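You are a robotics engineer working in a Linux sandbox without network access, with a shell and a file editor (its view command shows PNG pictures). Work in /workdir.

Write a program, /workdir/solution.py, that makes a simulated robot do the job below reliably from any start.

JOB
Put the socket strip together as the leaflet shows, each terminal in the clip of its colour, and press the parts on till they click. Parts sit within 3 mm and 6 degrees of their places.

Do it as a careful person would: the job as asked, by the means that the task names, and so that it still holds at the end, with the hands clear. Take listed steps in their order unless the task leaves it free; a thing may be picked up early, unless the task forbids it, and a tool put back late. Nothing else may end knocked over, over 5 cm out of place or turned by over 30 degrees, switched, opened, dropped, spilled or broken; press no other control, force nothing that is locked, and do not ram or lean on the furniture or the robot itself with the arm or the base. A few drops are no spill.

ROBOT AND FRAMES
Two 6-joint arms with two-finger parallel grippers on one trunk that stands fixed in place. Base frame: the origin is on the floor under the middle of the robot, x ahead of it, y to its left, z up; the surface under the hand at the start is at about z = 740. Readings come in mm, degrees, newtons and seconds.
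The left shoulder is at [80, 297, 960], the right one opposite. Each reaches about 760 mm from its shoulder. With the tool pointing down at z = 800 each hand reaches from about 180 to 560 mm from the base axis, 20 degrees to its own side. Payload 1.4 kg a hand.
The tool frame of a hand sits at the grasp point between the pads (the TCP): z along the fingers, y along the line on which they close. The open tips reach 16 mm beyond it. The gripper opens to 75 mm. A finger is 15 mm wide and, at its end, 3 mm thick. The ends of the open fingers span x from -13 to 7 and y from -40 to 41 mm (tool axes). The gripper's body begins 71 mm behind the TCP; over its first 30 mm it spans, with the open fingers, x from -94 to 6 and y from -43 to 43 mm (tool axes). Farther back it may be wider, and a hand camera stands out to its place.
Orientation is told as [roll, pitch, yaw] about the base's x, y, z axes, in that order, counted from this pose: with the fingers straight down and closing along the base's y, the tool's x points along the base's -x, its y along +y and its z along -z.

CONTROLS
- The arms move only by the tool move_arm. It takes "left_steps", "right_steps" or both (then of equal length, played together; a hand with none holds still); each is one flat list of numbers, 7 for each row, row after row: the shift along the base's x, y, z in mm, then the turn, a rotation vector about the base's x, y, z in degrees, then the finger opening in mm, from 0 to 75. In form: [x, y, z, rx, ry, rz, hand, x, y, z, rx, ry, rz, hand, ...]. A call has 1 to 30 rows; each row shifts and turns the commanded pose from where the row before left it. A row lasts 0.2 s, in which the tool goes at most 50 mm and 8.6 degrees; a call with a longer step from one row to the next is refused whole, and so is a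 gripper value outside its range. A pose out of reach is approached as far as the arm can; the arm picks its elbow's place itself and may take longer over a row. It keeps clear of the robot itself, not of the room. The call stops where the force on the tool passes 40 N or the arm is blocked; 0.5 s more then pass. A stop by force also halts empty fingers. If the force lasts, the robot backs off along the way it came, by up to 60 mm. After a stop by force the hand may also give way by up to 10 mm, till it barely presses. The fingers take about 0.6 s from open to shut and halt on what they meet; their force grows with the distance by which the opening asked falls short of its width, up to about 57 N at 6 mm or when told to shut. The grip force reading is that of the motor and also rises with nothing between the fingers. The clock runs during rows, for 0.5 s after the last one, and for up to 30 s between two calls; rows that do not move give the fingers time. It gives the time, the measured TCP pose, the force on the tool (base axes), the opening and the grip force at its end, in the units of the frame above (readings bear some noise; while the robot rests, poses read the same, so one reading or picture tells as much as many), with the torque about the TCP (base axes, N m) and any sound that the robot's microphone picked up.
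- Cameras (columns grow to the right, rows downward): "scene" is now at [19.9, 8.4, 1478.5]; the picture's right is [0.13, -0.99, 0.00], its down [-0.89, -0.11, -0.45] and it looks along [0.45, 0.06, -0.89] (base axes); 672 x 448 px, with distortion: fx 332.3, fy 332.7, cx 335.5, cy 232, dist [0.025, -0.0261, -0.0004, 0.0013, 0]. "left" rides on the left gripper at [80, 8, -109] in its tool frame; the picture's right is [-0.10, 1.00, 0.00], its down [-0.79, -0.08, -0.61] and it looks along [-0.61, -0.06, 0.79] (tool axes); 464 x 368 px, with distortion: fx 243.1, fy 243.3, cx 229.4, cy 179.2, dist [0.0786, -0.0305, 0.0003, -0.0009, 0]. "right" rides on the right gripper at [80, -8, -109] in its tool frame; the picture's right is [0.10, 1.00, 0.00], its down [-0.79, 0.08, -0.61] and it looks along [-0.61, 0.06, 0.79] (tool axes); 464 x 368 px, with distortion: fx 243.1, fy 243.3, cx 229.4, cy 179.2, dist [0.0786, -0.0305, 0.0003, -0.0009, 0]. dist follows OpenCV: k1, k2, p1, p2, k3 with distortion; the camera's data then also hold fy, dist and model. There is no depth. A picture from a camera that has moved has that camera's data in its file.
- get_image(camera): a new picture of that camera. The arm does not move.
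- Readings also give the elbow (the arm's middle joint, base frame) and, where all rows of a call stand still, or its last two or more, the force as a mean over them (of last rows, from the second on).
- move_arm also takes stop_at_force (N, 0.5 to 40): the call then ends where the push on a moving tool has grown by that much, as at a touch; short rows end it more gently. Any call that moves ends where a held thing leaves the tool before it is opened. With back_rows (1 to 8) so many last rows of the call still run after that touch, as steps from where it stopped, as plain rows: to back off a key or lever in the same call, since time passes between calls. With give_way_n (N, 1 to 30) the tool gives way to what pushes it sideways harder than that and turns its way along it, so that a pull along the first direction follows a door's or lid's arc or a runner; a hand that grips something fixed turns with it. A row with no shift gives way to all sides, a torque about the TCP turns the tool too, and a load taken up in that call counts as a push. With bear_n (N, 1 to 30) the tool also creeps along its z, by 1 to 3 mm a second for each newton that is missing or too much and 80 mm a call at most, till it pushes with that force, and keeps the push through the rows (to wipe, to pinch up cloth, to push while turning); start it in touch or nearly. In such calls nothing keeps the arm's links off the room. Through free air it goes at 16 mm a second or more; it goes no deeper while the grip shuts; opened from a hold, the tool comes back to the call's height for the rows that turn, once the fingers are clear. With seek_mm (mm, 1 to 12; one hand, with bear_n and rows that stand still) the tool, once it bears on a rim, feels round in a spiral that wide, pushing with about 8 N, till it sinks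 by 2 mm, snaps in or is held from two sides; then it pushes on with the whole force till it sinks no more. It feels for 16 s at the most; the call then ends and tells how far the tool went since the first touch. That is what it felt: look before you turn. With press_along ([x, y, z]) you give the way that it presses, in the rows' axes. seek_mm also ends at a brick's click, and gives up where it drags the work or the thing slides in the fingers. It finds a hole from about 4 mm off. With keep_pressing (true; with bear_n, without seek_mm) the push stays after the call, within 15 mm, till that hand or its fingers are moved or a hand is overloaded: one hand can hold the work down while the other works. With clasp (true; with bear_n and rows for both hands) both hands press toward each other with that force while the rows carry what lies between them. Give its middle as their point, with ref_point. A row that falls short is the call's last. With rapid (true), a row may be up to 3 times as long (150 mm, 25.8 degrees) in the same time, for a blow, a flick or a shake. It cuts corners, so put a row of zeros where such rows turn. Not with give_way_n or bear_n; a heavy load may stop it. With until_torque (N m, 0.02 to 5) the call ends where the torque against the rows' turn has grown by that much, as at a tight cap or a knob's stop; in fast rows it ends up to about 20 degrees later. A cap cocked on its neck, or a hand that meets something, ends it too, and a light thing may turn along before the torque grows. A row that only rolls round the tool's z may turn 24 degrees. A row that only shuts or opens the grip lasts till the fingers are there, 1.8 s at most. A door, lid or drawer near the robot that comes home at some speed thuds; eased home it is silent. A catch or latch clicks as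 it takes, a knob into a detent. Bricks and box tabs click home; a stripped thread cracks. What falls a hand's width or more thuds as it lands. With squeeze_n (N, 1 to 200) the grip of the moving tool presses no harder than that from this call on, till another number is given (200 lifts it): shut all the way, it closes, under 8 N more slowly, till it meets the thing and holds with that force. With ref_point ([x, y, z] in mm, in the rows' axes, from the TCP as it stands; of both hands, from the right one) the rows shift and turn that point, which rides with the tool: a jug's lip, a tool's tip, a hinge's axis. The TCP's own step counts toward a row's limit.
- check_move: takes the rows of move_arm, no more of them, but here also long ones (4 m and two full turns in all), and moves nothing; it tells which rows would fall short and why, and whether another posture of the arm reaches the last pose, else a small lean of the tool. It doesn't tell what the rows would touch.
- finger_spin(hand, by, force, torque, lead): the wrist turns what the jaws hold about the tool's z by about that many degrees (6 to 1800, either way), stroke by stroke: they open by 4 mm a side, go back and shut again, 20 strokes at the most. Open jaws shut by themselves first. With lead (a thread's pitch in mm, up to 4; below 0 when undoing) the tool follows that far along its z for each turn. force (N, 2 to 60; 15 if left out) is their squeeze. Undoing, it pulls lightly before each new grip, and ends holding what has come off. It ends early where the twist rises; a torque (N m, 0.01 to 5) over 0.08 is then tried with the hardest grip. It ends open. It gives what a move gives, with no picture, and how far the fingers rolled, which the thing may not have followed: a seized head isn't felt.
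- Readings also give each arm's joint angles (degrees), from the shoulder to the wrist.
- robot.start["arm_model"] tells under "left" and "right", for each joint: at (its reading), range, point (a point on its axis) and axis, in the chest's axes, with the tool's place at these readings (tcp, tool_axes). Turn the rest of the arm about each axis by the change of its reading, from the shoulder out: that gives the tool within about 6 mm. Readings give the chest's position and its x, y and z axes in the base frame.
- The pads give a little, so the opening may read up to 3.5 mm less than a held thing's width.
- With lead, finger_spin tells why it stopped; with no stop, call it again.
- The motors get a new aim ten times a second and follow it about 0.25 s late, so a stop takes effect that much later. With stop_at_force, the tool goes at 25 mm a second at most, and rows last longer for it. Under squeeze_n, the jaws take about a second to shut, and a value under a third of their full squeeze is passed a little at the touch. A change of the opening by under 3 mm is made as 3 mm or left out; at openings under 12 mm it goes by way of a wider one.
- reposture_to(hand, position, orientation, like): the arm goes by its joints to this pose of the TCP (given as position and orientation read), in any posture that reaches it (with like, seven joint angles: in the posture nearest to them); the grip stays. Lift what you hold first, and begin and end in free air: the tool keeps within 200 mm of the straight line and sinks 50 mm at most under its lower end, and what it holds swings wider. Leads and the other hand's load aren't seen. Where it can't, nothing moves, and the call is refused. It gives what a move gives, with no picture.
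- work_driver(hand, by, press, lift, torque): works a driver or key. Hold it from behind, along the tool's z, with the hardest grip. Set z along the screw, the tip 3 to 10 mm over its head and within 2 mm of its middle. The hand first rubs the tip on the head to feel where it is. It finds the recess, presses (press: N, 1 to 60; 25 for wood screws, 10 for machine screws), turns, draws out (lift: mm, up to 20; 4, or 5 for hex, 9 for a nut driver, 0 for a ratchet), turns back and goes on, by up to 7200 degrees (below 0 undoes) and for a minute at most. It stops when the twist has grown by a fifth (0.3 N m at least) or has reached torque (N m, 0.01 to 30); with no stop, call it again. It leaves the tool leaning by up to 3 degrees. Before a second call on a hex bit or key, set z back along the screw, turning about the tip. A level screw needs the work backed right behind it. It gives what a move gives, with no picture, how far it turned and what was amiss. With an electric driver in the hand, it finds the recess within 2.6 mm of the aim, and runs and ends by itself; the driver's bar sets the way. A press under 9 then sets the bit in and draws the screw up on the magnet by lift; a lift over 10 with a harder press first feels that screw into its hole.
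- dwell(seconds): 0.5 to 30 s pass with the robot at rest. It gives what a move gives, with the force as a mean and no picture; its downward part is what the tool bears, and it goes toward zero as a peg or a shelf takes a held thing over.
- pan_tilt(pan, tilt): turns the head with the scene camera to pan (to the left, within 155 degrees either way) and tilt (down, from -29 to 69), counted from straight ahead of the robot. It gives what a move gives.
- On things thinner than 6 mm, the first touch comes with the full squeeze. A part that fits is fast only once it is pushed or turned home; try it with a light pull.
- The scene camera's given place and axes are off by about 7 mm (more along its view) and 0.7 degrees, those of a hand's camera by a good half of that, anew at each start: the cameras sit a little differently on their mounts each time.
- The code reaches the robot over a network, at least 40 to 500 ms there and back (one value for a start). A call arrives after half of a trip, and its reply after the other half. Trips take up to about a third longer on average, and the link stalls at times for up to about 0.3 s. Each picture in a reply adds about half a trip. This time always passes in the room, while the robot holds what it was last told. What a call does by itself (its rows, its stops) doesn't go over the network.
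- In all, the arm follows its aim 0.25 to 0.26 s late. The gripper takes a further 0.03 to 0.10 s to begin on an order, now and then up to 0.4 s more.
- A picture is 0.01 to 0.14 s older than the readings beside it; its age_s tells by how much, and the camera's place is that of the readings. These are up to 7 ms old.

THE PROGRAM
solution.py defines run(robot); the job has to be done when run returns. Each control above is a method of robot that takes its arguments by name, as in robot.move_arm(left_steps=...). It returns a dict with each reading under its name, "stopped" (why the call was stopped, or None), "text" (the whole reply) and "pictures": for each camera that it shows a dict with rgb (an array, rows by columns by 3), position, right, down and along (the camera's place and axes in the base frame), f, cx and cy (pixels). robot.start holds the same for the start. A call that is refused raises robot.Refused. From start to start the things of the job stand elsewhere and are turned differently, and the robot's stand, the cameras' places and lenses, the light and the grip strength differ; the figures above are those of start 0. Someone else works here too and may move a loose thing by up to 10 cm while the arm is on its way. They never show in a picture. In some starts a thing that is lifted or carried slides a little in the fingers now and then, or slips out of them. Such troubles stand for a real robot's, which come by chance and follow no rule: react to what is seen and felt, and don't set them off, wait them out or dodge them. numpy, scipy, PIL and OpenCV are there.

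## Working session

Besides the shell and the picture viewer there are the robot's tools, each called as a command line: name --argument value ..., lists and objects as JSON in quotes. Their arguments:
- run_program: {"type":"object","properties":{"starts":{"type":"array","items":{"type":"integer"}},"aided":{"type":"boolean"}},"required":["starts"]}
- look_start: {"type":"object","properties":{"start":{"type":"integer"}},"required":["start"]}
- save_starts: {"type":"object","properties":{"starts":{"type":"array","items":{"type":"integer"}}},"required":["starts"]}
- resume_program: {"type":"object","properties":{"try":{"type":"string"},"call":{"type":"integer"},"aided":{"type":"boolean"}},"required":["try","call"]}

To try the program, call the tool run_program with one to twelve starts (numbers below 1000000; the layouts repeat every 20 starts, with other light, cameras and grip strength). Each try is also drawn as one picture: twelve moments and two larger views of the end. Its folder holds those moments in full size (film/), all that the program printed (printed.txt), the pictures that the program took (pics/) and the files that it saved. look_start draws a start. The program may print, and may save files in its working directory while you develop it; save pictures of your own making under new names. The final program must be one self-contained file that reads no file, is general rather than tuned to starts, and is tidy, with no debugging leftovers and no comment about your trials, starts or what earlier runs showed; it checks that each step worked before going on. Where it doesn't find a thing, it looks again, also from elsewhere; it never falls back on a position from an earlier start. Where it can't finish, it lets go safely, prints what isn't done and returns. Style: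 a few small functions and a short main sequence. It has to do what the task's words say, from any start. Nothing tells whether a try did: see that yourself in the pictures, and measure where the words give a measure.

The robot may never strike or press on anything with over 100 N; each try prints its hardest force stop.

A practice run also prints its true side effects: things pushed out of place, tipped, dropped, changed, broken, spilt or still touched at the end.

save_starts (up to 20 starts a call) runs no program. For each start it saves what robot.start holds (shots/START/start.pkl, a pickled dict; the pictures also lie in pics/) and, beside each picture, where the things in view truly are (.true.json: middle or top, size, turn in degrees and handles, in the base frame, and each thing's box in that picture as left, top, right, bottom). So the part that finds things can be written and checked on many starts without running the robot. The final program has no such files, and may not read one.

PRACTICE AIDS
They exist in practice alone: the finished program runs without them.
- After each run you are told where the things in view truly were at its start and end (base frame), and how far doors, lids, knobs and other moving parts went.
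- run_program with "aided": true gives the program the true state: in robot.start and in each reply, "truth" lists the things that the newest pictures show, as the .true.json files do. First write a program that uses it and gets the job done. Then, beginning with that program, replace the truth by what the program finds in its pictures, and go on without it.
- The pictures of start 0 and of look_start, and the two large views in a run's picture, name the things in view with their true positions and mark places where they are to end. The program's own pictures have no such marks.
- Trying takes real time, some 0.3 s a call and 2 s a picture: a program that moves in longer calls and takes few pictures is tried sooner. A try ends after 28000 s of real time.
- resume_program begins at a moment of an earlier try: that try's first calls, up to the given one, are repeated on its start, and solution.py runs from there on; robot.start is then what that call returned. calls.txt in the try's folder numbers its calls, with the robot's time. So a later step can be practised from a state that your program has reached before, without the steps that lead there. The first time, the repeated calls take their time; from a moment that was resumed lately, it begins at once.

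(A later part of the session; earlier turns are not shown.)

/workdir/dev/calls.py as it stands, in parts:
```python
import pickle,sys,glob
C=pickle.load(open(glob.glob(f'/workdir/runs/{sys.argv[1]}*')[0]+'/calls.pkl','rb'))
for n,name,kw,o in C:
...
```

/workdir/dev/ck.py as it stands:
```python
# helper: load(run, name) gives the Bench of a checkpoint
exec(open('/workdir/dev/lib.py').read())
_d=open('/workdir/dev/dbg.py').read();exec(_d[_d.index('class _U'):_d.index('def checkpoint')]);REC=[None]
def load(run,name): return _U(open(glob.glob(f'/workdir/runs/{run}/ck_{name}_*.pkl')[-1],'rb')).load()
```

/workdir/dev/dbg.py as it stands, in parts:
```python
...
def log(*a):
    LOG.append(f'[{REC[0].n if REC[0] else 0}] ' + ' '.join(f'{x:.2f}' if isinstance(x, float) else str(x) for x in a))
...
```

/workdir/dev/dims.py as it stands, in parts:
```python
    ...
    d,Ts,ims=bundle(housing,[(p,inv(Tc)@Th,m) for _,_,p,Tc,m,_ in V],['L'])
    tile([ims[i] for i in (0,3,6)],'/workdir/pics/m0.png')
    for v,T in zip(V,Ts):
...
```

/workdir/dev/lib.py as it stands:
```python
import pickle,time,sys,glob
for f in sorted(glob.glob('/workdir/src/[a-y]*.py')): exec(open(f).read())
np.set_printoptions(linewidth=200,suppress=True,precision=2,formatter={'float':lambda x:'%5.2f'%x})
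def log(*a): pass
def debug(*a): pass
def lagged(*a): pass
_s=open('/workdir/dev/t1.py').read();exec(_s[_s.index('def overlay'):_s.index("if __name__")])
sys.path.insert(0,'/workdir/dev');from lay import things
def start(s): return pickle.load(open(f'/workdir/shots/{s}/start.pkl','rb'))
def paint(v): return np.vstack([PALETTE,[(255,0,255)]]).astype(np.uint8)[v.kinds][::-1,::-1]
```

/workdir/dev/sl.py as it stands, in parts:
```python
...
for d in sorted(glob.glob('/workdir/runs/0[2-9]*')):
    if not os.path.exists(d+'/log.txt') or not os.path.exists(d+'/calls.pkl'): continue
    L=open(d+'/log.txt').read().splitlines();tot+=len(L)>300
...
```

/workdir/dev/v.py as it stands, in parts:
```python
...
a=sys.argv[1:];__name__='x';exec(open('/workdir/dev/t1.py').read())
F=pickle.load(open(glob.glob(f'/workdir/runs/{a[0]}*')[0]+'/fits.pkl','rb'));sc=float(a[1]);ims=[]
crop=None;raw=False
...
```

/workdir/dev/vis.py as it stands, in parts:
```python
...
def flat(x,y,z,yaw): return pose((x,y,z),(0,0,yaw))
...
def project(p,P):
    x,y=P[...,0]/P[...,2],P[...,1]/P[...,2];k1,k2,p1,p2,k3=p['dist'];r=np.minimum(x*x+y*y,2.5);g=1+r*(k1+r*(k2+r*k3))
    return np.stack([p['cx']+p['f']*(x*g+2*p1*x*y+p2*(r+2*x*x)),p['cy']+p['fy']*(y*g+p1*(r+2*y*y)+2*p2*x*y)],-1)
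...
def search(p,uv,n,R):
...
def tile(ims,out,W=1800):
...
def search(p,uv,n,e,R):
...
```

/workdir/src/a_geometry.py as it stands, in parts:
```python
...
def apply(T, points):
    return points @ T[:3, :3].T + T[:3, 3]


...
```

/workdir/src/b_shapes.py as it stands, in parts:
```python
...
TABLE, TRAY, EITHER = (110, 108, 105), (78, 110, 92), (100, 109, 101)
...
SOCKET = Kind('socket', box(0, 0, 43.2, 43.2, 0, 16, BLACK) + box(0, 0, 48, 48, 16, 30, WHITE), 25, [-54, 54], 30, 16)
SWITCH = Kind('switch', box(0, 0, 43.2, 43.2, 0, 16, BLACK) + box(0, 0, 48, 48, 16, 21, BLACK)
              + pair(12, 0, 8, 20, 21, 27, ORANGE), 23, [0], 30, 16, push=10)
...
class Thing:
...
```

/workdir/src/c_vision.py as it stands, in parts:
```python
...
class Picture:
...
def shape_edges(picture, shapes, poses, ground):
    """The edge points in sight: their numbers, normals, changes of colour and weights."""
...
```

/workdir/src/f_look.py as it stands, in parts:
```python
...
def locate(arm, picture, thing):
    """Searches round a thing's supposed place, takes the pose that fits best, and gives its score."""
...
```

run_program --starts '[400,401,402,403,405,407,408,410,413,414,416,417]' --aided true

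```text
start 400: the program ran to its end; ended at 395 s after 222 calls; force stops 0; side effects: none; picture: runs/049_start400/film.png
truly, at the start (base frame, mm): socket housing middle [400.0, 121.0, 759.0], turned -65.0 degrees; cable grommet middle [358.0, 449.0, 756.0], turned -80.0 degrees; cable grommet middle [374.0, 360.0, 756.0], turned -80.0 degrees; brown terminal middle [309.0, 323.0, 752.0], turned -80.0 degrees; green terminal middle [285.0, 461.0, 752.0], turned -80.0 degrees; blue terminal middle [297.0, 392.0, 752.0], turned -80.0 degrees; carrier frame middle [469.0, 423.0, 751.0], turned -80.0 degrees; socket module middle [376.0, -86.0, 759.0], turned -93.0 degrees; socket module middle [367.0, -245.0, 759.0], turned -93.0 degrees; switch module middle [371.0, -166.0, 757.0], turned -93.0 degrees; switch rocker middle [294.0, -121.0, 750.0], turned -93.0 degrees; switch rocker middle [289.0, -201.0, 750.0], turned -93.0 degrees; cover frame middle [466.0, -171.0, 750.0], turned -93.0 degrees; green terminal tray middle [395.0, 410.0, 746.0], turned -80.0 degrees; green module tray middle [391.0, -167.0, 746.0], turned -93.0 degrees; socket leaflet middle [680.0, 110.0, 873.0], turned -90.0 degrees
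truly, at the end (base frame, mm): socket housing middle [342.0, 78.0, 759.0], turned -90.0 degrees; cable grommet middle [358.0, 449.0, 756.0], turned -80.0 degrees; cable grommet middle [374.0, 360.0, 756.0], turned -80.0 degrees; brown terminal middle [309.0, 323.0, 752.0], turned -80.0 degrees; green terminal middle [285.0, 461.0, 752.0], turned -80.0 degrees; blue terminal middle [297.0, 392.0, 752.0], turned -80.0 degrees; carrier frame middle [342.0, 78.0, 779.0], turned -90.0 degrees; socket module middle [343.0, 132.0, 785.0], turned -90.0 degrees; socket module middle [342.0, 24.0, 785.0], turned -91.0 degrees; switch module middle [342.0, 78.0, 784.0], turned -91.0 degrees; switch rocker middle [294.0, -121.0, 750.0], turned -93.0 degrees; switch rocker middle [278.0, -203.0, 750.0], turned -90.0 degrees; cover frame middle [466.0, -171.0, 750.0], turned -93.0 degrees; green terminal tray middle [395.0, 410.0, 746.0], turned -80.0 degrees; spray rose middle [540.0, -505.0, 754.0], turned -90.0 degrees; swirl ring middle [540.0, -580.0, 754.0], turned -90.0 degrees
socket it slipped out of the fingers
socket it slipped out of the fingers
switch the switch is not where it was
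switch it slipped out of the fingers
done

start 401: the program ran to its end; ended at 230 s after 107 calls; force stops 0; side effects: none; picture: runs/049_start401/film.png
truly, at the start (base frame, mm): socket housing middle [428.0, 191.0, 759.0], turned -81.0 degrees; cable grommet middle [402.0, 503.0, 756.0], turned -81.0 degrees; cable grommet middle [416.0, 414.0, 756.0], turned -81.0 degrees; brown terminal middle [351.0, 378.0, 752.0], turned -81.0 degrees; green terminal middle [329.0, 516.0, 752.0], turned -81.0 degrees; blue terminal middle [340.0, 447.0, 752.0], turned -81.0 degrees; carrier frame middle [513.0, 475.0, 751.0], turned -81.0 degrees; socket module middle [414.0, -25.0, 759.0], turned -84.0 degrees; socket module middle [431.0, -184.0, 759.0], turned -84.0 degrees; switch module middle [423.0, -105.0, 757.0], turned -84.0 degrees; switch rocker middle [339.0, -74.0, 750.0], turned -84.0 degrees; switch rocker middle [348.0, -153.0, 750.0], turned -84.0 degrees; cover frame middle [517.0, -94.0, 750.0], turned -84.0 degrees; green module tray middle [443.0, -103.0, 746.0], turned -84.0 degrees; green terminal tray middle [439.0, 463.0, 746.0], turned -81.0 degrees
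truly, at the end (base frame, mm): socket housing middle [353.0, 141.0, 759.0], turned -90.0 degrees; cable grommet middle [402.0, 503.0, 756.0], turned -81.0 degrees; cable grommet middle [416.0, 414.0, 756.0], turned -81.0 degrees; brown terminal middle [351.0, 378.0, 752.0], turned -81.0 degrees; green terminal middle [329.0, 516.0, 752.0], turned -81.0 degrees; blue terminal middle [340.0, 447.0, 752.0], turned -81.0 degrees; carrier frame middle [353.0, 141.0, 779.0], turned -90.0 degrees; socket module middle [363.0, 134.0, 801.0], turned -88.0 degrees; socket module middle [431.0, -184.0, 759.0], turned -84.0 degrees; switch module middle [423.0, -105.0, 757.0], turned -84.0 degrees; switch rocker middle [339.0, -74.0, 750.0], turned -84.0 degrees; switch rocker middle [348.0, -153.0, 750.0], turned -84.0 degrees; cover frame middle [517.0, -94.0, 750.0], turned -84.0 degrees; green terminal tray middle [439.0, 463.0, 746.0], turned -81.0 degrees; spray rose middle [590.0, -455.0, 754.0], turned -90.0 degrees; swirl ring middle [590.0, -530.0, 754.0], turned -90.0 degrees
socket it slipped out of the fingers
socket the housing is not where it was
socket the socket is not where it was
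socket the socket is not where it was
not done socket

start 402: the program ran to its end; ended at 261 s after 143 calls; force stops 2, the hardest at 42 N; side effects: none; picture: runs/049_start402/film.png
truly, at the start (base frame, mm): socket housing middle [464.0, 19.0, 759.0], turned -86.0 degrees; cable grommet middle [459.0, 340.0, 756.0], turned -101.0 degrees; cable grommet middle [442.0, 251.0, 756.0], turned -101.0 degrees; brown terminal middle [368.0, 241.0, 752.0], turned -101.0 degrees; green terminal middle [396.0, 378.0, 752.0], turned -101.0 degrees; blue terminal middle [382.0, 309.0, 752.0], turned -101.0 degrees; carrier frame middle [556.0, 286.0, 751.0], turned 58.0 degrees; socket module middle [474.0, -188.0, 759.0], turned -93.0 degrees; socket module middle [466.0, -348.0, 759.0], turned -93.0 degrees; switch module middle [470.0, -268.0, 757.0], turned -93.0 degrees; switch rocker middle [392.0, -224.0, 750.0], turned -93.0 degrees; switch rocker middle [388.0, -304.0, 750.0], turned -93.0 degrees; cover frame middle [549.0, -263.0, 750.0], turned 92.0 degrees; green terminal tray middle [480.0, 290.0, 746.0], turned -101.0 degrees; green module tray middle [490.0, -269.0, 746.0], turned -93.0 degrees
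truly, at the end (base frame, mm): socket housing middle [371.0, 37.0, 759.0], turned -88.0 degrees; cable grommet middle [459.0, 340.0, 756.0], turned -101.0 degrees; cable grommet middle [442.0, 251.0, 756.0], turned -101.0 degrees; brown terminal middle [368.0, 241.0, 752.0], turned -101.0 degrees; green terminal middle [396.0, 378.0, 752.0], turned -101.0 degrees; blue terminal middle [382.0, 309.0, 752.0], turned -101.0 degrees; carrier frame middle [371.0, 37.0, 779.0], turned -88.0 degrees; socket module middle [426.0, -87.0, 755.0], turned -94.0 degrees; socket module middle [466.0, -348.0, 759.0], turned -93.0 degrees; switch module middle [470.0, -268.0, 757.0], turned -93.0 degrees; switch rocker middle [392.0, -224.0, 750.0], turned -93.0 degrees; switch rocker middle [388.0, -304.0, 750.0], turned -93.0 degrees; cover frame middle [549.0, -263.0, 750.0], turned 92.0 degrees; green module tray middle [490.0, -269.0, 746.0], turned -93.0 degrees; green terminal tray middle [480.0, 290.0, 746.0], turned -101.0 degrees
socket it slipped out of the fingers
socket the arm was stopped on its way
socket the arm was stopped on its way
socket the housing is not where it was
not done socket

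start 403: the program ran to its end; ended at 257 s after 136 calls; force stops 1, the hardest at 40 N; side effects: none; picture: runs/049_start403/film.png
truly, at the start (base frame, mm): socket housing middle [503.0, 50.0, 759.0], turned -59.0 degrees; cable grommet middle [478.0, 371.0, 756.0], turned -88.0 degrees; cable grommet middle [482.0, 281.0, 756.0], turned -88.0 degrees; brown terminal middle [413.0, 253.0, 752.0], turned -88.0 degrees; green terminal middle [407.0, 393.0, 752.0], turned -88.0 degrees; blue terminal middle [410.0, 323.0, 752.0], turned -88.0 degrees; carrier frame middle [585.0, 331.0, 751.0], turned -88.0 degrees; socket module middle [478.0, -164.0, 759.0], turned -99.0 degrees; socket module middle [453.0, -322.0, 759.0], turned -99.0 degrees; switch module middle [465.0, -243.0, 757.0], turned -99.0 degrees; switch rocker middle [393.0, -191.0, 750.0], turned -99.0 degrees; switch rocker middle [380.0, -270.0, 750.0], turned -99.0 degrees; cover frame middle [559.0, -258.0, 750.0], turned -99.0 degrees; green terminal tray middle [510.0, 327.0, 746.0], turned -88.0 degrees; green module tray middle [485.0, -247.0, 746.0], turned -99.0 degrees
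truly, at the end (base frame, mm): socket housing middle [405.0, 10.0, 759.0], turned -91.0 degrees; cable grommet middle [478.0, 371.0, 756.0], turned -88.0 degrees; cable grommet middle [482.0, 281.0, 756.0], turned -88.0 degrees; brown terminal middle [413.0, 253.0, 752.0], turned -88.0 degrees; green terminal middle [407.0, 393.0, 752.0], turned -88.0 degrees; blue terminal middle [410.0, 323.0, 752.0], turned -88.0 degrees; carrier frame middle [405.0, 7.0, 779.0], turned -91.0 degrees; socket module middle [478.0, -164.0, 759.0], turned -99.0 degrees; socket module middle [453.0, -322.0, 759.0], turned -99.0 degrees; switch module middle [465.0, -243.0, 757.0], turned -99.0 degrees; switch rocker middle [393.0, -191.0, 750.0], turned -99.0 degrees; switch rocker middle [380.0, -270.0, 750.0], turned -99.0 degrees; cover frame middle [559.0, -258.0, 750.0], turned -99.0 degrees; green terminal tray middle [510.0, 327.0, 746.0], turned -88.0 degrees; green module tray middle [485.0, -247.0, 746.0], turned -99.0 degrees
carrier it slipped out of the fingers
carrier the carrier is not where it was
carrier the carrier is not where it was
carrier the grasp missed
not done carrier

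start 405: the program ran to its end; ended at 242 s after 117 calls; force stops 0; side effects: none; picture: runs/049_start405/film.png
truly, at the start (base frame, mm): socket housing middle [431.0, -7.0, 759.0], turned -76.0 degrees; cable grommet middle [417.0, 375.0, 756.0], turned -89.0 degrees; cable grommet middle [419.0, 285.0, 756.0], turned -89.0 degrees; brown terminal middle [350.0, 259.0, 752.0], turned -89.0 degrees; green terminal middle [346.0, 399.0, 752.0], turned -89.0 degrees; blue terminal middle [348.0, 329.0, 752.0], turned -89.0 degrees; carrier frame middle [523.0, 333.0, 751.0], turned -89.0 degrees; socket module middle [394.0, -215.0, 759.0], turned -76.0 degrees; socket module middle [433.0, -371.0, 759.0], turned -76.0 degrees; switch module middle [413.0, -293.0, 757.0], turned -76.0 degrees; switch rocker middle [326.0, -274.0, 750.0], turned -76.0 degrees; switch rocker middle [345.0, -351.0, 750.0], turned -76.0 degrees; cover frame middle [505.0, -270.0, 750.0], turned -76.0 degrees; green module tray middle [432.0, -288.0, 746.0], turned -76.0 degrees; green terminal tray middle [448.0, 331.0, 746.0], turned -89.0 degrees; socket leaflet middle [724.0, 83.0, 873.0], turned -90.0 degrees
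truly, at the end (base frame, mm): socket housing middle [349.0, -12.0, 759.0], turned -90.0 degrees; cable grommet middle [417.0, 375.0, 756.0], turned -89.0 degrees; cable grommet middle [419.0, 285.0, 756.0], turned -89.0 degrees; brown terminal middle [350.0, 259.0, 752.0], turned -89.0 degrees; green terminal middle [346.0, 399.0, 752.0], turned -89.0 degrees; blue terminal middle [348.0, 329.0, 752.0], turned -89.0 degrees; carrier frame middle [349.0, -12.0, 779.0], turned -90.0 degrees; socket module middle [355.0, 28.0, 801.0], turned -86.0 degrees; socket module middle [369.0, -57.0, 801.0], turned 82.0 degrees; switch module middle [413.0, -293.0, 757.0], turned -76.0 degrees; switch rocker middle [326.0, -274.0, 750.0], turned -76.0 degrees; switch rocker middle [345.0, -351.0, 750.0], turned -76.0 degrees; cover frame middle [505.0, -270.0, 750.0], turned -76.0 degrees; green terminal tray middle [448.0, 331.0, 746.0], turned -89.0 degrees; green module tray middle [432.0, -288.0, 746.0], turned -76.0 degrees; spray rose middle [590.0, -605.0, 754.0], turned -90.0 degrees
socket it slipped out of the fingers
socket the socket is not where it was
socket it slipped out of the fingers
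socket the socket is not where it was
not done socket

start 407: the program ran to its end; ended at 339 s after 188 calls; force stops 0; side effects: none; picture: runs/049_start407/film.png
truly, at the start (base frame, mm): socket housing middle [437.0, 85.0, 759.0], turned -95.0 degrees; cable grommet middle [371.0, 409.0, 756.0], turned -85.0 degrees; cable grommet middle [379.0, 320.0, 756.0], turned -85.0 degrees; brown terminal middle [311.0, 289.0, 752.0], turned -85.0 degrees; green terminal middle [299.0, 428.0, 752.0], turned -85.0 degrees; blue terminal middle [305.0, 359.0, 752.0], turned -85.0 degrees; carrier frame middle [513.0, 360.0, 751.0], turned -83.0 degrees; socket module middle [369.0, -134.0, 759.0], turned -83.0 degrees; socket module middle [390.0, -293.0, 759.0], turned -83.0 degrees; switch module middle [380.0, -213.0, 757.0], turned -83.0 degrees; switch rocker middle [295.0, -184.0, 750.0], turned -83.0 degrees; switch rocker middle [305.0, -263.0, 750.0], turned -83.0 degrees; cover frame middle [474.0, -201.0, 750.0], turned -83.0 degrees; green terminal tray middle [405.0, 367.0, 746.0], turned -85.0 degrees; green module tray middle [399.0, -211.0, 746.0], turned -83.0 degrees; socket leaflet middle [680.0, 60.0, 873.0], turned -90.0 degrees
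truly, at the end (base frame, mm): socket housing middle [338.0, 25.0, 759.0], turned -90.0 degrees; cable grommet middle [371.0, 409.0, 756.0], turned -85.0 degrees; cable grommet middle [379.0, 320.0, 756.0], turned -85.0 degrees; brown terminal middle [311.0, 289.0, 752.0], turned -85.0 degrees; green terminal middle [299.0, 428.0, 752.0], turned -85.0 degrees; blue terminal middle [305.0, 359.0, 752.0], turned -85.0 degrees; carrier frame middle [338.0, 25.0, 779.0], turned -90.0 degrees; socket module middle [338.0, 79.0, 785.0], turned -90.0 degrees; socket module middle [338.0, -29.0, 785.0], turned -90.0 degrees; switch module middle [363.0, -166.0, 757.0], turned 72.0 degrees; switch rocker middle [295.0, -184.0, 750.0], turned -83.0 degrees; switch rocker middle [305.0, -263.0, 750.0], turned -83.0 degrees; cover frame middle [474.0, -201.0, 750.0], turned -83.0 degrees; green terminal tray middle [405.0, 367.0, 746.0], turned -85.0 degrees; green module tray middle [399.0, -211.0, 746.0], turned -83.0 degrees; spray rose middle [540.0, -555.0, 754.0], turned -90.0 degrees
socket it slipped out of the fingers
socket it slipped out of the fingers
switch the switch is not where it was
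switch it slipped out of the fingers
switch the switch is not where it was
switch the switch is not where it was
not done switch

start 408: the program ran to its end; ended at 363 s after 165 calls; force stops 0; side effects: none; picture: runs/049_start408/film.png
truly, at the start (base frame, mm): socket housing middle [462.0, 78.0, 759.0], turned -112.0 degrees; cable grommet middle [448.0, 433.0, 756.0], turned -91.0 degrees; cable grommet middle [447.0, 343.0, 756.0], turned -91.0 degrees; brown terminal middle [377.0, 319.0, 752.0], turned -91.0 degrees; green terminal middle [379.0, 459.0, 752.0], turned -91.0 degrees; blue terminal middle [378.0, 389.0, 752.0], turned -91.0 degrees; carrier frame middle [553.0, 386.0, 751.0], turned -91.0 degrees; socket module middle [453.0, -119.0, 759.0], turned -88.0 degrees; socket module middle [458.0, -279.0, 759.0], turned -88.0 degrees; switch module middle [455.0, -199.0, 757.0], turned -88.0 degrees; switch rocker middle [374.0, -161.0, 750.0], turned -88.0 degrees; switch rocker middle [377.0, -241.0, 750.0], turned -88.0 degrees; cover frame middle [550.0, -196.0, 750.0], turned -88.0 degrees; green terminal tray middle [478.0, 387.0, 746.0], turned -91.0 degrees; green module tray middle [475.0, -198.0, 746.0], turned -88.0 degrees
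truly, at the end (base frame, mm): socket housing middle [373.0, 45.0, 759.0], turned -91.0 degrees; cable grommet middle [448.0, 433.0, 756.0], turned -91.0 degrees; cable grommet middle [447.0, 343.0, 756.0], turned -91.0 degrees; brown terminal middle [377.0, 319.0, 752.0], turned -91.0 degrees; green terminal middle [379.0, 459.0, 752.0], turned -91.0 degrees; blue terminal middle [378.0, 389.0, 752.0], turned -91.0 degrees; carrier frame middle [373.0, 45.0, 779.0], turned -90.0 degrees; socket module middle [427.0, 35.0, 763.0], turned -159.0 degrees; socket module middle [374.0, 99.0, 785.0], turned -90.0 degrees; switch module middle [455.0, -199.0, 757.0], turned -88.0 degrees; switch rocker middle [374.0, -161.0, 750.0], turned -88.0 degrees; switch rocker middle [377.0, -241.0, 750.0], turned -88.0 degrees; cover frame middle [550.0, -196.0, 750.0], turned -88.0 degrees; green terminal tray middle [478.0, 387.0, 746.0], turned -91.0 degrees; green module tray middle [475.0, -198.0, 746.0], turned -88.0 degrees
carrier it slipped out of the fingers
socket it slipped out of the fingers
socket the socket lies at another angle
socket the socket is not where it was
socket the socket is not where it was
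socket the socket is not where it was
socket the socket is not where it was
socket the socket is not where it was
not done socket

start 410: the program ran to its end; ended at 391 s after 180 calls; force stops 0; side effects: none; picture: runs/049_start410/film.png
truly, at the start (base frame, mm): socket housing middle [432.0, 169.0, 759.0], turned -79.0 degrees; cable grommet middle [379.0, 483.0, 756.0], turned -88.0 degrees; cable grommet middle [382.0, 393.0, 756.0], turned -88.0 degrees; brown terminal middle [313.0, 366.0, 752.0], turned -88.0 degrees; green terminal middle [309.0, 506.0, 752.0], turned -88.0 degrees; blue terminal middle [311.0, 436.0, 752.0], turned -88.0 degrees; carrier frame middle [486.0, 441.0, 751.0], turned -88.0 degrees; socket module middle [385.0, -64.0, 759.0], turned -93.0 degrees; socket module middle [376.0, -223.0, 759.0], turned -93.0 degrees; switch module middle [381.0, -144.0, 757.0], turned -93.0 degrees; switch rocker middle [303.0, -99.0, 750.0], turned -93.0 degrees; switch rocker middle [298.0, -179.0, 750.0], turned -93.0 degrees; cover frame middle [475.0, -149.0, 750.0], turned -93.0 degrees; green module tray middle [400.0, -145.0, 746.0], turned -93.0 degrees; green terminal tray middle [411.0, 439.0, 746.0], turned -88.0 degrees; socket leaflet middle [680.0, 160.0, 873.0], turned -90.0 degrees
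truly, at the end (base frame, mm): socket housing middle [363.0, 170.0, 759.0], turned -90.0 degrees; cable grommet middle [379.0, 483.0, 756.0], turned -88.0 degrees; cable grommet middle [382.0, 393.0, 756.0], turned -88.0 degrees; brown terminal middle [313.0, 366.0, 752.0], turned -88.0 degrees; green terminal middle [309.0, 506.0, 752.0], turned -88.0 degrees; blue terminal middle [311.0, 436.0, 752.0], turned -88.0 degrees; carrier frame middle [363.0, 170.0, 779.0], turned -90.0 degrees; socket module middle [362.0, 226.0, 793.0], turned -90.0 degrees; socket module middle [386.0, -219.0, 759.0], turned -94.0 degrees; switch module middle [381.0, -144.0, 757.0], turned -93.0 degrees; switch rocker middle [303.0, -99.0, 750.0], turned -93.0 degrees; switch rocker middle [298.0, -179.0, 750.0], turned -93.0 degrees; cover frame middle [475.0, -149.0, 750.0], turned -93.0 degrees; green terminal tray middle [411.0, 439.0, 746.0], turned -88.0 degrees; spray rose middle [540.0, -455.0, 754.0], turned -90.0 degrees; swirl ring middle [540.0, -530.0, 754.0], turned -90.0 degrees
socket it slipped out of the fingers
socket the housing is not where it was
socket the socket is not where it was
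socket the housing is not where it was
not done socket

start 413: the program ran to its end; ended at 221 s after 126 calls; force stops 1, the hardest at 40 N; side effects: none; picture: runs/049_start413/film.png
truly, at the start (base frame, mm): socket housing middle [366.0, 173.0, 759.0], turned -127.0 degrees; cable grommet middle [378.0, 517.0, 756.0], turned -89.0 degrees; cable grommet middle [379.0, 427.0, 756.0], turned -89.0 degrees; brown terminal middle [310.0, 401.0, 752.0], turned -89.0 degrees; green terminal middle [307.0, 541.0, 752.0], turned -89.0 degrees; blue terminal middle [308.0, 471.0, 752.0], turned -89.0 degrees; carrier frame middle [483.0, 474.0, 751.0], turned -89.0 degrees; socket module middle [391.0, -68.0, 759.0], turned -89.0 degrees; socket module middle [394.0, -228.0, 759.0], turned -89.0 degrees; switch module middle [393.0, -148.0, 757.0], turned -89.0 degrees; switch rocker middle [312.0, -110.0, 750.0], turned -89.0 degrees; switch rocker middle [313.0, -190.0, 750.0], turned -89.0 degrees; cover frame middle [488.0, -147.0, 750.0], turned -89.0 degrees; green module tray middle [413.0, -148.0, 746.0], turned -89.0 degrees; green terminal tray middle [408.0, 472.0, 746.0], turned -89.0 degrees; socket leaflet middle [680.0, 160.0, 873.0], turned -90.0 degrees
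truly, at the end (base frame, mm): socket housing middle [303.0, 77.0, 759.0], turned -95.0 degrees; cable grommet middle [378.0, 517.0, 756.0], turned -89.0 degrees; cable grommet middle [379.0, 427.0, 756.0], turned -89.0 degrees; brown terminal middle [310.0, 401.0, 752.0], turned -89.0 degrees; green terminal middle [307.0, 541.0, 752.0], turned -89.0 degrees; blue terminal middle [308.0, 471.0, 752.0], turned -89.0 degrees; carrier frame middle [303.0, 77.0, 779.0], turned 85.0 degrees; socket module middle [412.0, 21.0, 763.0], turned -95.0 degrees; socket module middle [394.0, -229.0, 759.0], turned -89.0 degrees; switch module middle [393.0, -149.0, 757.0], turned -89.0 degrees; switch rocker middle [312.0, -110.0, 750.0], turned -89.0 degrees; switch rocker middle [313.0, -190.0, 750.0], turned -89.0 degrees; cover frame middle [488.0, -147.0, 750.0], turned -89.0 degrees; green terminal tray middle [408.0, 472.0, 746.0], turned -89.0 degrees; spray rose middle [540.0, -455.0, 754.0], turned -90.0 degrees; swirl ring middle [540.0, -530.0, 754.0], turned -90.0 degrees
socket it slipped out of the fingers
socket the grasp missed
socket the grasp missed
socket the socket lies at another angle
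not done socket

start 414: the program ran to its end; ended at 184 s after 92 calls; force stops 0; side effects: none; picture: runs/049_start414/film.png
truly, at the start (base frame, mm): socket housing middle [360.0, 55.0, 759.0], turned -93.0 degrees; cable grommet middle [381.0, 377.0, 756.0], turned -89.0 degrees; cable grommet middle [383.0, 287.0, 756.0], turned -89.0 degrees; brown terminal middle [314.0, 261.0, 752.0], turned -89.0 degrees; green terminal middle [311.0, 401.0, 752.0], turned -89.0 degrees; blue terminal middle [312.0, 331.0, 752.0], turned -89.0 degrees; carrier frame middle [487.0, 334.0, 751.0], turned -89.0 degrees; socket module middle [362.0, -115.0, 759.0], turned -92.0 degrees; socket module middle [356.0, -274.0, 759.0], turned -92.0 degrees; switch module middle [359.0, -194.0, 757.0], turned -92.0 degrees; switch rocker middle [281.0, -151.0, 750.0], turned -92.0 degrees; switch rocker middle [278.0, -231.0, 750.0], turned -92.0 degrees; cover frame middle [454.0, -198.0, 750.0], turned -92.0 degrees; green module tray middle [379.0, -195.0, 746.0], turned -92.0 degrees; green terminal tray middle [412.0, 333.0, 746.0], turned -89.0 degrees; socket leaflet middle [680.0, 60.0, 873.0], turned -90.0 degrees
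truly, at the end (base frame, mm): socket housing middle [366.0, 51.0, 759.0], turned -93.0 degrees; cable grommet middle [381.0, 377.0, 756.0], turned -89.0 degrees; cable grommet middle [383.0, 287.0, 756.0], turned -89.0 degrees; brown terminal middle [314.0, 261.0, 752.0], turned -89.0 degrees; green terminal middle [311.0, 401.0, 752.0], turned -89.0 degrees; blue terminal middle [312.0, 331.0, 752.0], turned -89.0 degrees; carrier frame middle [366.0, 51.0, 779.0], turned -93.0 degrees; socket module middle [363.0, -1.0, 800.0], turned -94.0 degrees; socket module middle [356.0, -274.0, 759.0], turned -92.0 degrees; switch module middle [359.0, -194.0, 757.0], turned -92.0 degrees; switch rocker middle [281.0, -151.0, 750.0], turned -92.0 degrees; switch rocker middle [278.0, -231.0, 750.0], turned -92.0 degrees; cover frame middle [454.0, -198.0, 750.0], turned -92.0 degrees; green terminal tray middle [412.0, 333.0, 746.0], turned -89.0 degrees; green module tray middle [379.0, -195.0, 746.0], turned -92.0 degrees; spray rose middle [540.0, -555.0, 754.0], turned -90.0 degrees
carrier it slipped out of the fingers
socket it slipped out of the fingers
socket the socket is not where it was
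socket the socket lies at another angle
socket the socket lies at another angle
not done socket

start 416: the program ran to its end; ended at 306 s after 188 calls; force stops 0; side effects: none; picture: runs/049_start416/film.png
truly, at the start (base frame, mm): socket housing middle [372.0, 61.0, 759.0], turned -96.0 degrees; cable grommet middle [343.0, 363.0, 756.0], turned -85.0 degrees; cable grommet middle [350.0, 273.0, 756.0], turned -85.0 degrees; brown terminal middle [283.0, 242.0, 752.0], turned -85.0 degrees; green terminal middle [271.0, 382.0, 752.0], turned -85.0 degrees; blue terminal middle [277.0, 312.0, 752.0], turned -85.0 degrees; carrier frame middle [451.0, 327.0, 751.0], turned -85.0 degrees; socket module middle [389.0, -132.0, 759.0], turned -93.0 degrees; socket module middle [380.0, -291.0, 759.0], turned -93.0 degrees; switch module middle [384.0, -211.0, 757.0], turned -93.0 degrees; switch rocker middle [306.0, -167.0, 750.0], turned -93.0 degrees; switch rocker middle [302.0, -247.0, 750.0], turned -93.0 degrees; cover frame middle [479.0, -217.0, 750.0], turned -93.0 degrees; green terminal tray middle [376.0, 321.0, 746.0], turned -85.0 degrees; green module tray middle [404.0, -212.0, 746.0], turned -93.0 degrees; spray rose middle [540.0, -555.0, 754.0], turned -90.0 degrees
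truly, at the end (base frame, mm): socket housing middle [376.0, 60.0, 759.0], turned -96.0 degrees; cable grommet middle [343.0, 363.0, 756.0], turned -85.0 degrees; cable grommet middle [350.0, 273.0, 756.0], turned -85.0 degrees; brown terminal middle [283.0, 242.0, 752.0], turned -85.0 degrees; green terminal middle [271.0, 382.0, 752.0], turned -85.0 degrees; blue terminal middle [277.0, 312.0, 752.0], turned -85.0 degrees; carrier frame middle [376.0, 60.0, 779.0], turned -96.0 degrees; socket module middle [381.0, 114.0, 785.0], turned -95.0 degrees; socket module middle [378.0, -252.0, 769.0], turned -94.0 degrees; switch module middle [384.0, -210.0, 757.0], turned -94.0 degrees; switch rocker middle [306.0, -167.0, 750.0], turned -93.0 degrees; switch rocker middle [302.0, -247.0, 750.0], turned -93.0 degrees; cover frame middle [479.0, -217.0, 750.0], turned -93.0 degrees; green terminal tray middle [376.0, 321.0, 746.0], turned -85.0 degrees; green module tray middle [404.0, -212.0, 746.0], turned -93.0 degrees; spray rose middle [540.0, -555.0, 754.0], turned -90.0 degrees
socket it slipped out of the fingers
socket it slipped out of the fingers
socket the socket is not where it was
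socket the grasp missed
socket the housing is not where it was
not done socket

start 417: the program ran to its end; ended at 409 s after 244 calls; force stops 0; side effects: none; picture: runs/049_start417/film.png
truly, at the start (base frame, mm): socket housing middle [412.0, 53.0, 759.0], turned -74.0 degrees; cable grommet middle [403.0, 392.0, 756.0], turned -100.0 degrees; cable grommet middle [387.0, 303.0, 756.0], turned -100.0 degrees; brown terminal middle [314.0, 290.0, 752.0], turned -100.0 degrees; green terminal middle [338.0, 428.0, 752.0], turned -100.0 degrees; blue terminal middle [326.0, 359.0, 752.0], turned -100.0 degrees; carrier frame middle [498.0, 329.0, 751.0], turned -100.0 degrees; socket module middle [437.0, -133.0, 759.0], turned -95.0 degrees; socket module middle [422.0, -293.0, 759.0], turned -95.0 degrees; switch module middle [429.0, -213.0, 757.0], turned -95.0 degrees; switch rocker middle [353.0, -166.0, 750.0], turned -95.0 degrees; switch rocker middle [346.0, -246.0, 750.0], turned -95.0 degrees; cover frame middle [524.0, -222.0, 750.0], turned -95.0 degrees; green module tray middle [449.0, -215.0, 746.0], turned -95.0 degrees; green terminal tray middle [424.0, 342.0, 746.0], turned -100.0 degrees
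truly, at the end (base frame, mm): socket housing middle [338.0, 55.0, 759.0], turned -89.0 degrees; cable grommet middle [403.0, 392.0, 756.0], turned -100.0 degrees; cable grommet middle [387.0, 303.0, 756.0], turned -100.0 degrees; brown terminal middle [314.0, 290.0, 752.0], turned -100.0 degrees; green terminal middle [338.0, 428.0, 752.0], turned -100.0 degrees; blue terminal middle [326.0, 359.0, 752.0], turned -100.0 degrees; carrier frame middle [338.0, 55.0, 779.0], turned -89.0 degrees; socket module middle [336.0, 109.0, 785.0], turned -88.0 degrees; socket module middle [301.0, -57.0, 764.0], turned -177.0 degrees; switch module middle [429.0, -213.0, 757.0], turned -95.0 degrees; switch rocker middle [347.0, -183.0, 750.0], turned -98.0 degrees; switch rocker middle [346.0, -246.0, 750.0], turned -95.0 degrees; cover frame middle [524.0, -222.0, 750.0], turned -95.0 degrees; green terminal tray middle [424.0, 342.0, 746.0], turned -100.0 degrees; green module tray middle [449.0, -215.0, 746.0], turned -95.0 degrees; spray rose middle [590.0, -555.0, 754.0], turned -90.0 degrees
socket it slipped out of the fingers
socket it slipped out of the fingers
socket the grasp missed
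socket the grasp missed
socket the grasp missed
not done socket
```

```bash
cd /workdir && cat > dev/dr.py <<'E'
# dr.py run : outcomes of drops
import glob,pickle,re,sys,numpy as np
for d in sorted(glob.glob(f'/workdir/runs/{sys.argv[1]}*')):
    L=open(d+'/log.txt').read().splitlines();C={c[0]:c[3] for c in pickle.load(open(d+'/calls.pkl','rb'))}
    print(d[14:])
    for i,l in enumerate(L):
        if 'MISHAP' in l and 'slipped' in l:
            n=int(re.match(r'\[(\d+)',l)[1]);name=l.split()[2];name={'socket':'socket m','switch':'switch m'}.get(name,name)
            def T(k,name=name): return [(t['centre'],t['yaw'],t['tilt']) for t in C.get(k,{}).get('truth',[]) if name in t['name'] and 'tray' not in t['name']]
            before=T(n-1);after=next((T(k) for k in range(n+4,n,-1) if T(k)),[])
            if len(after)>1: after=[a for a in after if all(np.linalg.norm(np.subtract(a[0],b[0]))>4 for b in before)] or after
            h=next((T(k,'housing') for k in range(n+4,n-9,-1) if T(k,'housing')),[])
            out=[]
            for x in L[i+1:]:
                if 'slipped' in x: break
                if 'MISHAP' in x: out.append(x.split()[0]+' '.join(x.split()[4:6]))
                if 'SEATED' in x: out.append('OK');break
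            print('  ',n,name,after,'housing',h[0][0][:2] if h else '',*out)
E
python dev/dr.py 049 | cut -c1-200
```

```text
049_start400
   73 socket m [([348.0, 48.0, 801.0], -91.0, 0)] housing [339.0, 80.0] OK
   130 socket m [([322.0, -172.0, 761.0], -87.0, 7)] housing [340.0, 77.0] OK
   181 switch m [([355.0, 23.0, 814.0], -79.0, 0)] housing [342.0, 78.0] OK
049_start401
   70 socket m [([365.0, 133.0, 801.0], -88.0, 0)] housing [352.0, 141.0] [86]housing is [97]socket is [103]socket is
049_start402
   81 socket m [([424.0, -88.0, 755.0], -92.0, 0)] housing [369.0, 6.0] [96]arm was [111]arm was [133]housing is
049_start403
   52 carrier [([386.0, 37.0, 773.0], -97.0, 37)] housing [374.0, 11.0] [58]carrier is [64]carrier is [132]grasp missed
049_start405
   86 socket m [([355.0, 28.0, 801.0], -86.0, 0)] housing [349.0, -12.0] [92]socket is
   105 socket m [([369.0, -59.0, 801.0], 77.0, 0)] housing [349.0, -12.0] [113]socket is
049_start407
   78 socket m [([344.0, 42.0, 801.0], -64.0, 0)] housing [338.0, 28.0] OK
   122 socket m [([353.0, -128.0, 759.0], -86.0, 0)] housing [337.0, 25.0] OK
   172 switch m [([363.0, -166.0, 757.0], 72.0, 180)] housing [338.0, 25.0] [178]switch is [184]switch is
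049_start408
   38 carrier [([553.0, 386.0, 751.0], -92.0, 0)] housing [367.0, 44.0] OK
   98 socket m [([427.0, 35.0, 763.0], -159.0, 80)] housing [372.0, 44.0] [104]socket lies [106]socket is OK
049_start410
   100 socket m [([361.0, 166.0, 794.0], -88.0, 13)] housing [362.0, 110.0] [114]housing is [125]socket is [170]housing is
049_start413
   72 socket m [([412.0, 21.0, 763.0], -95.0, 80)] housing [341.0, 95.0] [94]grasp missed [116]grasp missed [122]socket lies
049_start414
   20 carrier [([488.0, 335.0, 751.0], -90.0, 0)] housing [360.0, 55.0] OK
   72 socket m [([360.0, 2.0, 800.0], -94.0, 26)] housing [364.0, 54.0] [80]socket is [86]socket lies [88]socket lies
049_start416
   62 socket m [([397.0, -58.0, 755.0], -91.0, 0)] housing [377.0, 64.0] OK
   116 socket m [([376.0, -253.0, 769.0], -92.0, 44)] housing [376.0, 60.0] [130]socket is [152]grasp missed [178]housing is
049_start417
   108 socket m [([417.0, -100.0, 764.0], -91.0, 16)] housing [334.0, 47.0] OK
   184 socket m [([301.0, -57.0, 764.0], -177.0, 89)] housing [338.0, 55.0] [204]grasp missed [226]grasp missed [240]grasp missed
```

```bash
cd /workdir && show(){ awk -F'[][]' -v a=$2 -v b=$3 '$2>=a && $2<=b' runs/049_start$1/log.txt | grep -v -E "survey|STAGE" | sed -E 's/\[ *[-0-9.]+ +[-0-9.]+ +[-0-9.]+ +[-0-9.]+ +[-0-9.]+ +[-0-9.]+ +(.*)\] score/[\1] score/' | awk '{s=$0; gsub(/ +/," ",s); print s}' | cut -c1-130; }; show 402 81 97 | awk '/fit [0-9]/{split($0,a,"score"); k++; if(k<=19){printf "%s ", substr(a[2],3,4); next}} {print}'; echo; show 401 70 87 | awk '/fit [0-9]/{split($0,a,"score"); k++; if(k<=19){printf "%s ", substr(a[2],3,4); next}} {print}'; echo;  show 405 86 92 | awk '/fit [0-9]/{split($0,a,"score"); k++; if(k<=19){printf "%s ", substr(a[2],3,4); next}} {print}'; python - <<'E'
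import pickle
c=pickle.load(open('/workdir/runs/049_start414/calls.pkl','rb'))
print([t for t in c[75][3]['truth'] if 'socket m' in t['name']][:1])
E
```

```text
[81] MISHAP socket it slipped out of the fingers
[85] === fit socket right 0 [ 0. -15. 89.78] [ 0. -15. 90.]
1.06 1.04 1.04 1.05 0.98 0.65 0.65 1.18 1.1] 1.05 1.]  0.76 0.58 1.15 1.14 1.05 0.94 0.73 0.44 [87] fit 53 socket [-0.5 0.04 -0.05 -0.15 0.34 0.01] score [1.14] [77.]
[89] fit 54 socket [-0.64 -0.52 -0.04 0.2 -0.49 -0.07] score [1.09] [80.]
[91] fit 55 socket [-0.36 -0.09 -1.03 0.16 -0.18 -0.02] score [1.07] [80.]
[91] grasp err [ -0.49 6.04 -24.89 0.03 -0.77 0.98]
[93] fit 56 socket [-0.07 0.09 -1.07 0.23 -0.14 -0.07] score [1.04] [80.]
[93] grasp err [ -0.98 5.32 -24.65 -0.33 -0.85 1.46]
[95] fit 57 socket [0.28 -0.1 -2.67 0.05 -0.2 0.03] score [0.99] [80.]
[95] grasp err [ -1.89 3.66 -24.31 -0.35 -0.74 1.39]
[96] !! None stopped in row 7 (right hand): the force on the tool passed its limit at 42 N (the readings are from after the stop);
[96] !! resync [ 1.33 5.46 3.07 -6.37 1.57 -1.19]
[96] MISHAP socket the arm was stopped on its way

[70] MISHAP socket it slipped out of the fingers
[74] === fit socket left 0 [ 0. -15. -90.98] [ 0. -15. -90.]
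0.84 0.34 0.33 0.42 1.05 1.05 1.05 0.61 0.64 1.04 1.03 1.05 1.05 0.43 0.36 0.42 1.05 1.05 1.05 [76] fit 48 socket [0.8 2.72 2.75 0.47 -0.06 0.49] score [1.05] [80.]
[78] fit 49 socket [0.24 -0.11 0.43 0.23 -0.31 -0.06] score [1.08] [80.]
[80] fit 50 socket [0.21 -0.15 -0.91 -0.02 -0.11 -0.1 ] score [1.06] [82.]
[80] grasp err [-0.88 0.74 -2.66 -0.08 -0.14 -0.14]
[82] fit 51 socket [0.03 -0.14 0.21 -0.1 -0.05 -0.06] score [1.1] [81.]
[82] grasp err [-0.62 0.68 -0.23 0.06 0.14 -0.16]
[83] closed 46.80 48.0
[86] fit 52 housing [3.66 -8.31 0. 0. -0. 1.43 -0. -0.03 0.06 -0.02 -0.1 0.04] score [0.28 0.81] [219. 72.]
[86] fit 53 housing [16.29 -1.01 0. -0. -0. -4.56 -0.05 0. 0.12 -0.05 -0.16 0.03] score [0.14 0.79] [208. 74.]
[86] MISHAP socket the housing is not where it was

[86] MISHAP socket it slipped out of the fingers
[90] === fit socket right 0 [ -0. -15. 89.72] [ 0. -15. 89.18]
0.43 0.15 0.33 0.19 0.16 0.19 0.22 0.24 0.22 0.22 0.25 0.37 0.36 0.14 0.11 0.17 0.12 0.15 0.16 [92] fit 65 socket [3.1 0.26 0. 0. -0. -0.26] score [0.29] [111.]
[92] fit 66 socket [-30.32 -2.59 0. -0. -0. 0.15] score [0.28] [110.]
[92] MISHAP socket the socket is not where it was
[{'name': 'socket module', 'centre': [360.0, 2.0, 800.0], 'size': [48.0, 48.0, 30.0], 'yaw': -94.0, 'tilt': 26, 'foot_top_z': [772.0, 828.0]}]
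```

```bash
cd /workdir && cat > dev/ds.py <<'E'
# ds.py run : adds the first hand picture after each drop of a small part to dev/drops.pkl
import sys,re,os
exec(open('/workdir/dev/lib.py').read())
D=pickle.load(open('/workdir/dev/drops.pkl','rb')) if os.path.exists('/workdir/dev/drops.pkl') else {}
for d in sorted(glob.glob(f'/workdir/runs/{sys.argv[1]}*')):
    L=open(d+'/log.txt').read().splitlines();C={c[0]:c[3] for c in pickle.load(open(d+'/calls.pkl','rb'))};F=pickle.load(open(d+'/fits.pkl','rb'))
    for i,l in enumerate(L):
        if 'MISHAP' in l and 'slipped' in l and l.split()[2] in('socket','switch'):
            n=int(re.match(r'\[(\d+)',l)[1]);name=l.split()[2]
            f=next((x for x in L[i:] if re.search(r'fit \d+ '+name,x)),None)
            if not f: continue
            k=int(f.split()[2]);x=np.array(re.search(r'\[([-\d. e]+)\] score',f)[1].split(),float)
            m,_,data,mask,boxes,poses,g=F[k]
            def T(k): return [(t['centre'],t['yaw'],t['tilt']) for t in C.get(k,{}).get('truth',[]) if name+' m' in t['name']]
            after=T(m);before=T(n-1)
            if len(after)>1: after=[a for a in after if all(np.linalg.norm(np.subtract(a[0],b[0]))>4 for b in before)] or after
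            D[d[-3:]+'_%d'%n]=dict(data=data,mask=mask,cam=flat(z=744)@pose(x[6:12])@inv(poses[0]),kind=name,true=after[0] if after else None)
pickle.dump(D,open('/workdir/dev/drops.pkl','wb'));print(len(D))
E
python dev/ds.py 049; cat > dev/dv.py <<'E'
# dv.py [keys]: locate on the stored drops
import sys
exec(open('/workdir/dev/lib.py').read())
D=pickle.load(open('/workdir/dev/drops.pkl','rb'));ims=[]
class A:
    held=None;mount=np.eye(4);links=seen_at=np.zeros(6);bias_cov=np.diag([.6,.6,.6,.25,.25,.25])**2
    def pose(s,x=np.zeros(6)): return s.cam@pose(x)
for k,d in D.items():
    if sys.argv[1:] and not any(k.startswith(a) for a in sys.argv[1:]): continue
    a=A();a.cam=d['cam'];p=Picture(d['data']);p.mask=d['mask'];kind={'socket':SOCKET,'switch':SWITCH}[d['kind']]
    t=Thing(kind,flat(z=744));t.askew=True;t0=time.time();s=locate(a,p,t);c=apply(t.pose,np.array([0,0,kind.shape.size[2]/2]))
    tilt=np.degrees(np.arccos(t.pose[2,2]));tr=d['true'] or ([0,0,0],0,0)
    ok=abs(c[2]-tr[0][2])<6 and abs(tilt-tr[2])<10
    print(k,d['kind'],f'score {s:.2f} at {c[0]:.0f} {c[1]:.0f} z {c[2]:.0f}/{tr[0][2]:.0f} tilt {tilt:.0f}/{tr[2]} {time.time()-t0:.1f}s','' if ok else 'BAD')
    P=inv(a.cam)@t.pose;idx=shape_edges(p,[t.shape],[P],EITHER)[0];im=np.clip(p.rgb*(110/np.median(p.rgb))**0.7,0,255).astype(np.uint8).copy()
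    for u,v in p.project(apply(P,t.shape.points))[idx].round().astype(int): im[v,u]=(255,0,255)
    im=im[10:220,110:350].copy();cv2.putText(im,k,(2,12),0,.4,(255,255,0));ims.append(im)
tile(ims,'/workdir/pics/m0.png',1460)
E
python dev/dv.py
```

```text
18
400_73 socket score 1.11 at -15 -10 z 801/801 tilt 2/0 0.8s 
400_130 socket score 1.19 at -17 -38 z 760/761 tilt 6/7 0.8s 
400_181 switch score 0.61 at -44 -9 z 764/814 tilt 3/0 1.8s BAD
401_70 socket score 1.05 at -21 -11 z 798/801 tilt 2/0 0.7s 
402_81 socket score 1.14 at -10 -9 z 756/755 tilt 2/0 0.8s 
405_86 socket score 0.43 at 8 -1 z 768/801 tilt 1/0 0.6s BAD
405_105 socket score 0.55 at -7 13 z 769/801 tilt 5/0 0.6s BAD
407_78 socket score 1.07 at 8 -0 z 798/801 tilt 1/0 0.8s 
407_122 socket score 1.28 at -12 -3 z 760/759 tilt 1/0 0.7s 
407_172 switch score 0.42 at -0 -23 z 777/757 tilt 4/180 1.9s BAD
408_98 socket score 0.50 at -36 34 z 797/763 tilt 1/80 0.6s BAD
410_100 socket score 1.15 at -27 1 z 794/794 tilt 9/13 0.7s 
413_72 socket score 0.39 at -8 6 z 805/763 tilt 1/80 0.7s BAD
414_72 socket score 0.64 at -12 -10 z 796/800 tilt 4/26 0.7s BAD
416_62 socket score 0.97 at -17 7 z 753/755 tilt 1/0 0.7s 
416_116 socket score 0.70 at 13 -7 z 774/769 tilt 4/44 0.8s BAD
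417_108 socket score 0.89 at 5 -0 z 764/764 tilt 2/16 0.8s BAD
417_184 socket score 0.59 at 33 50 z 806/764 tilt 1/89 0.8s BAD
```

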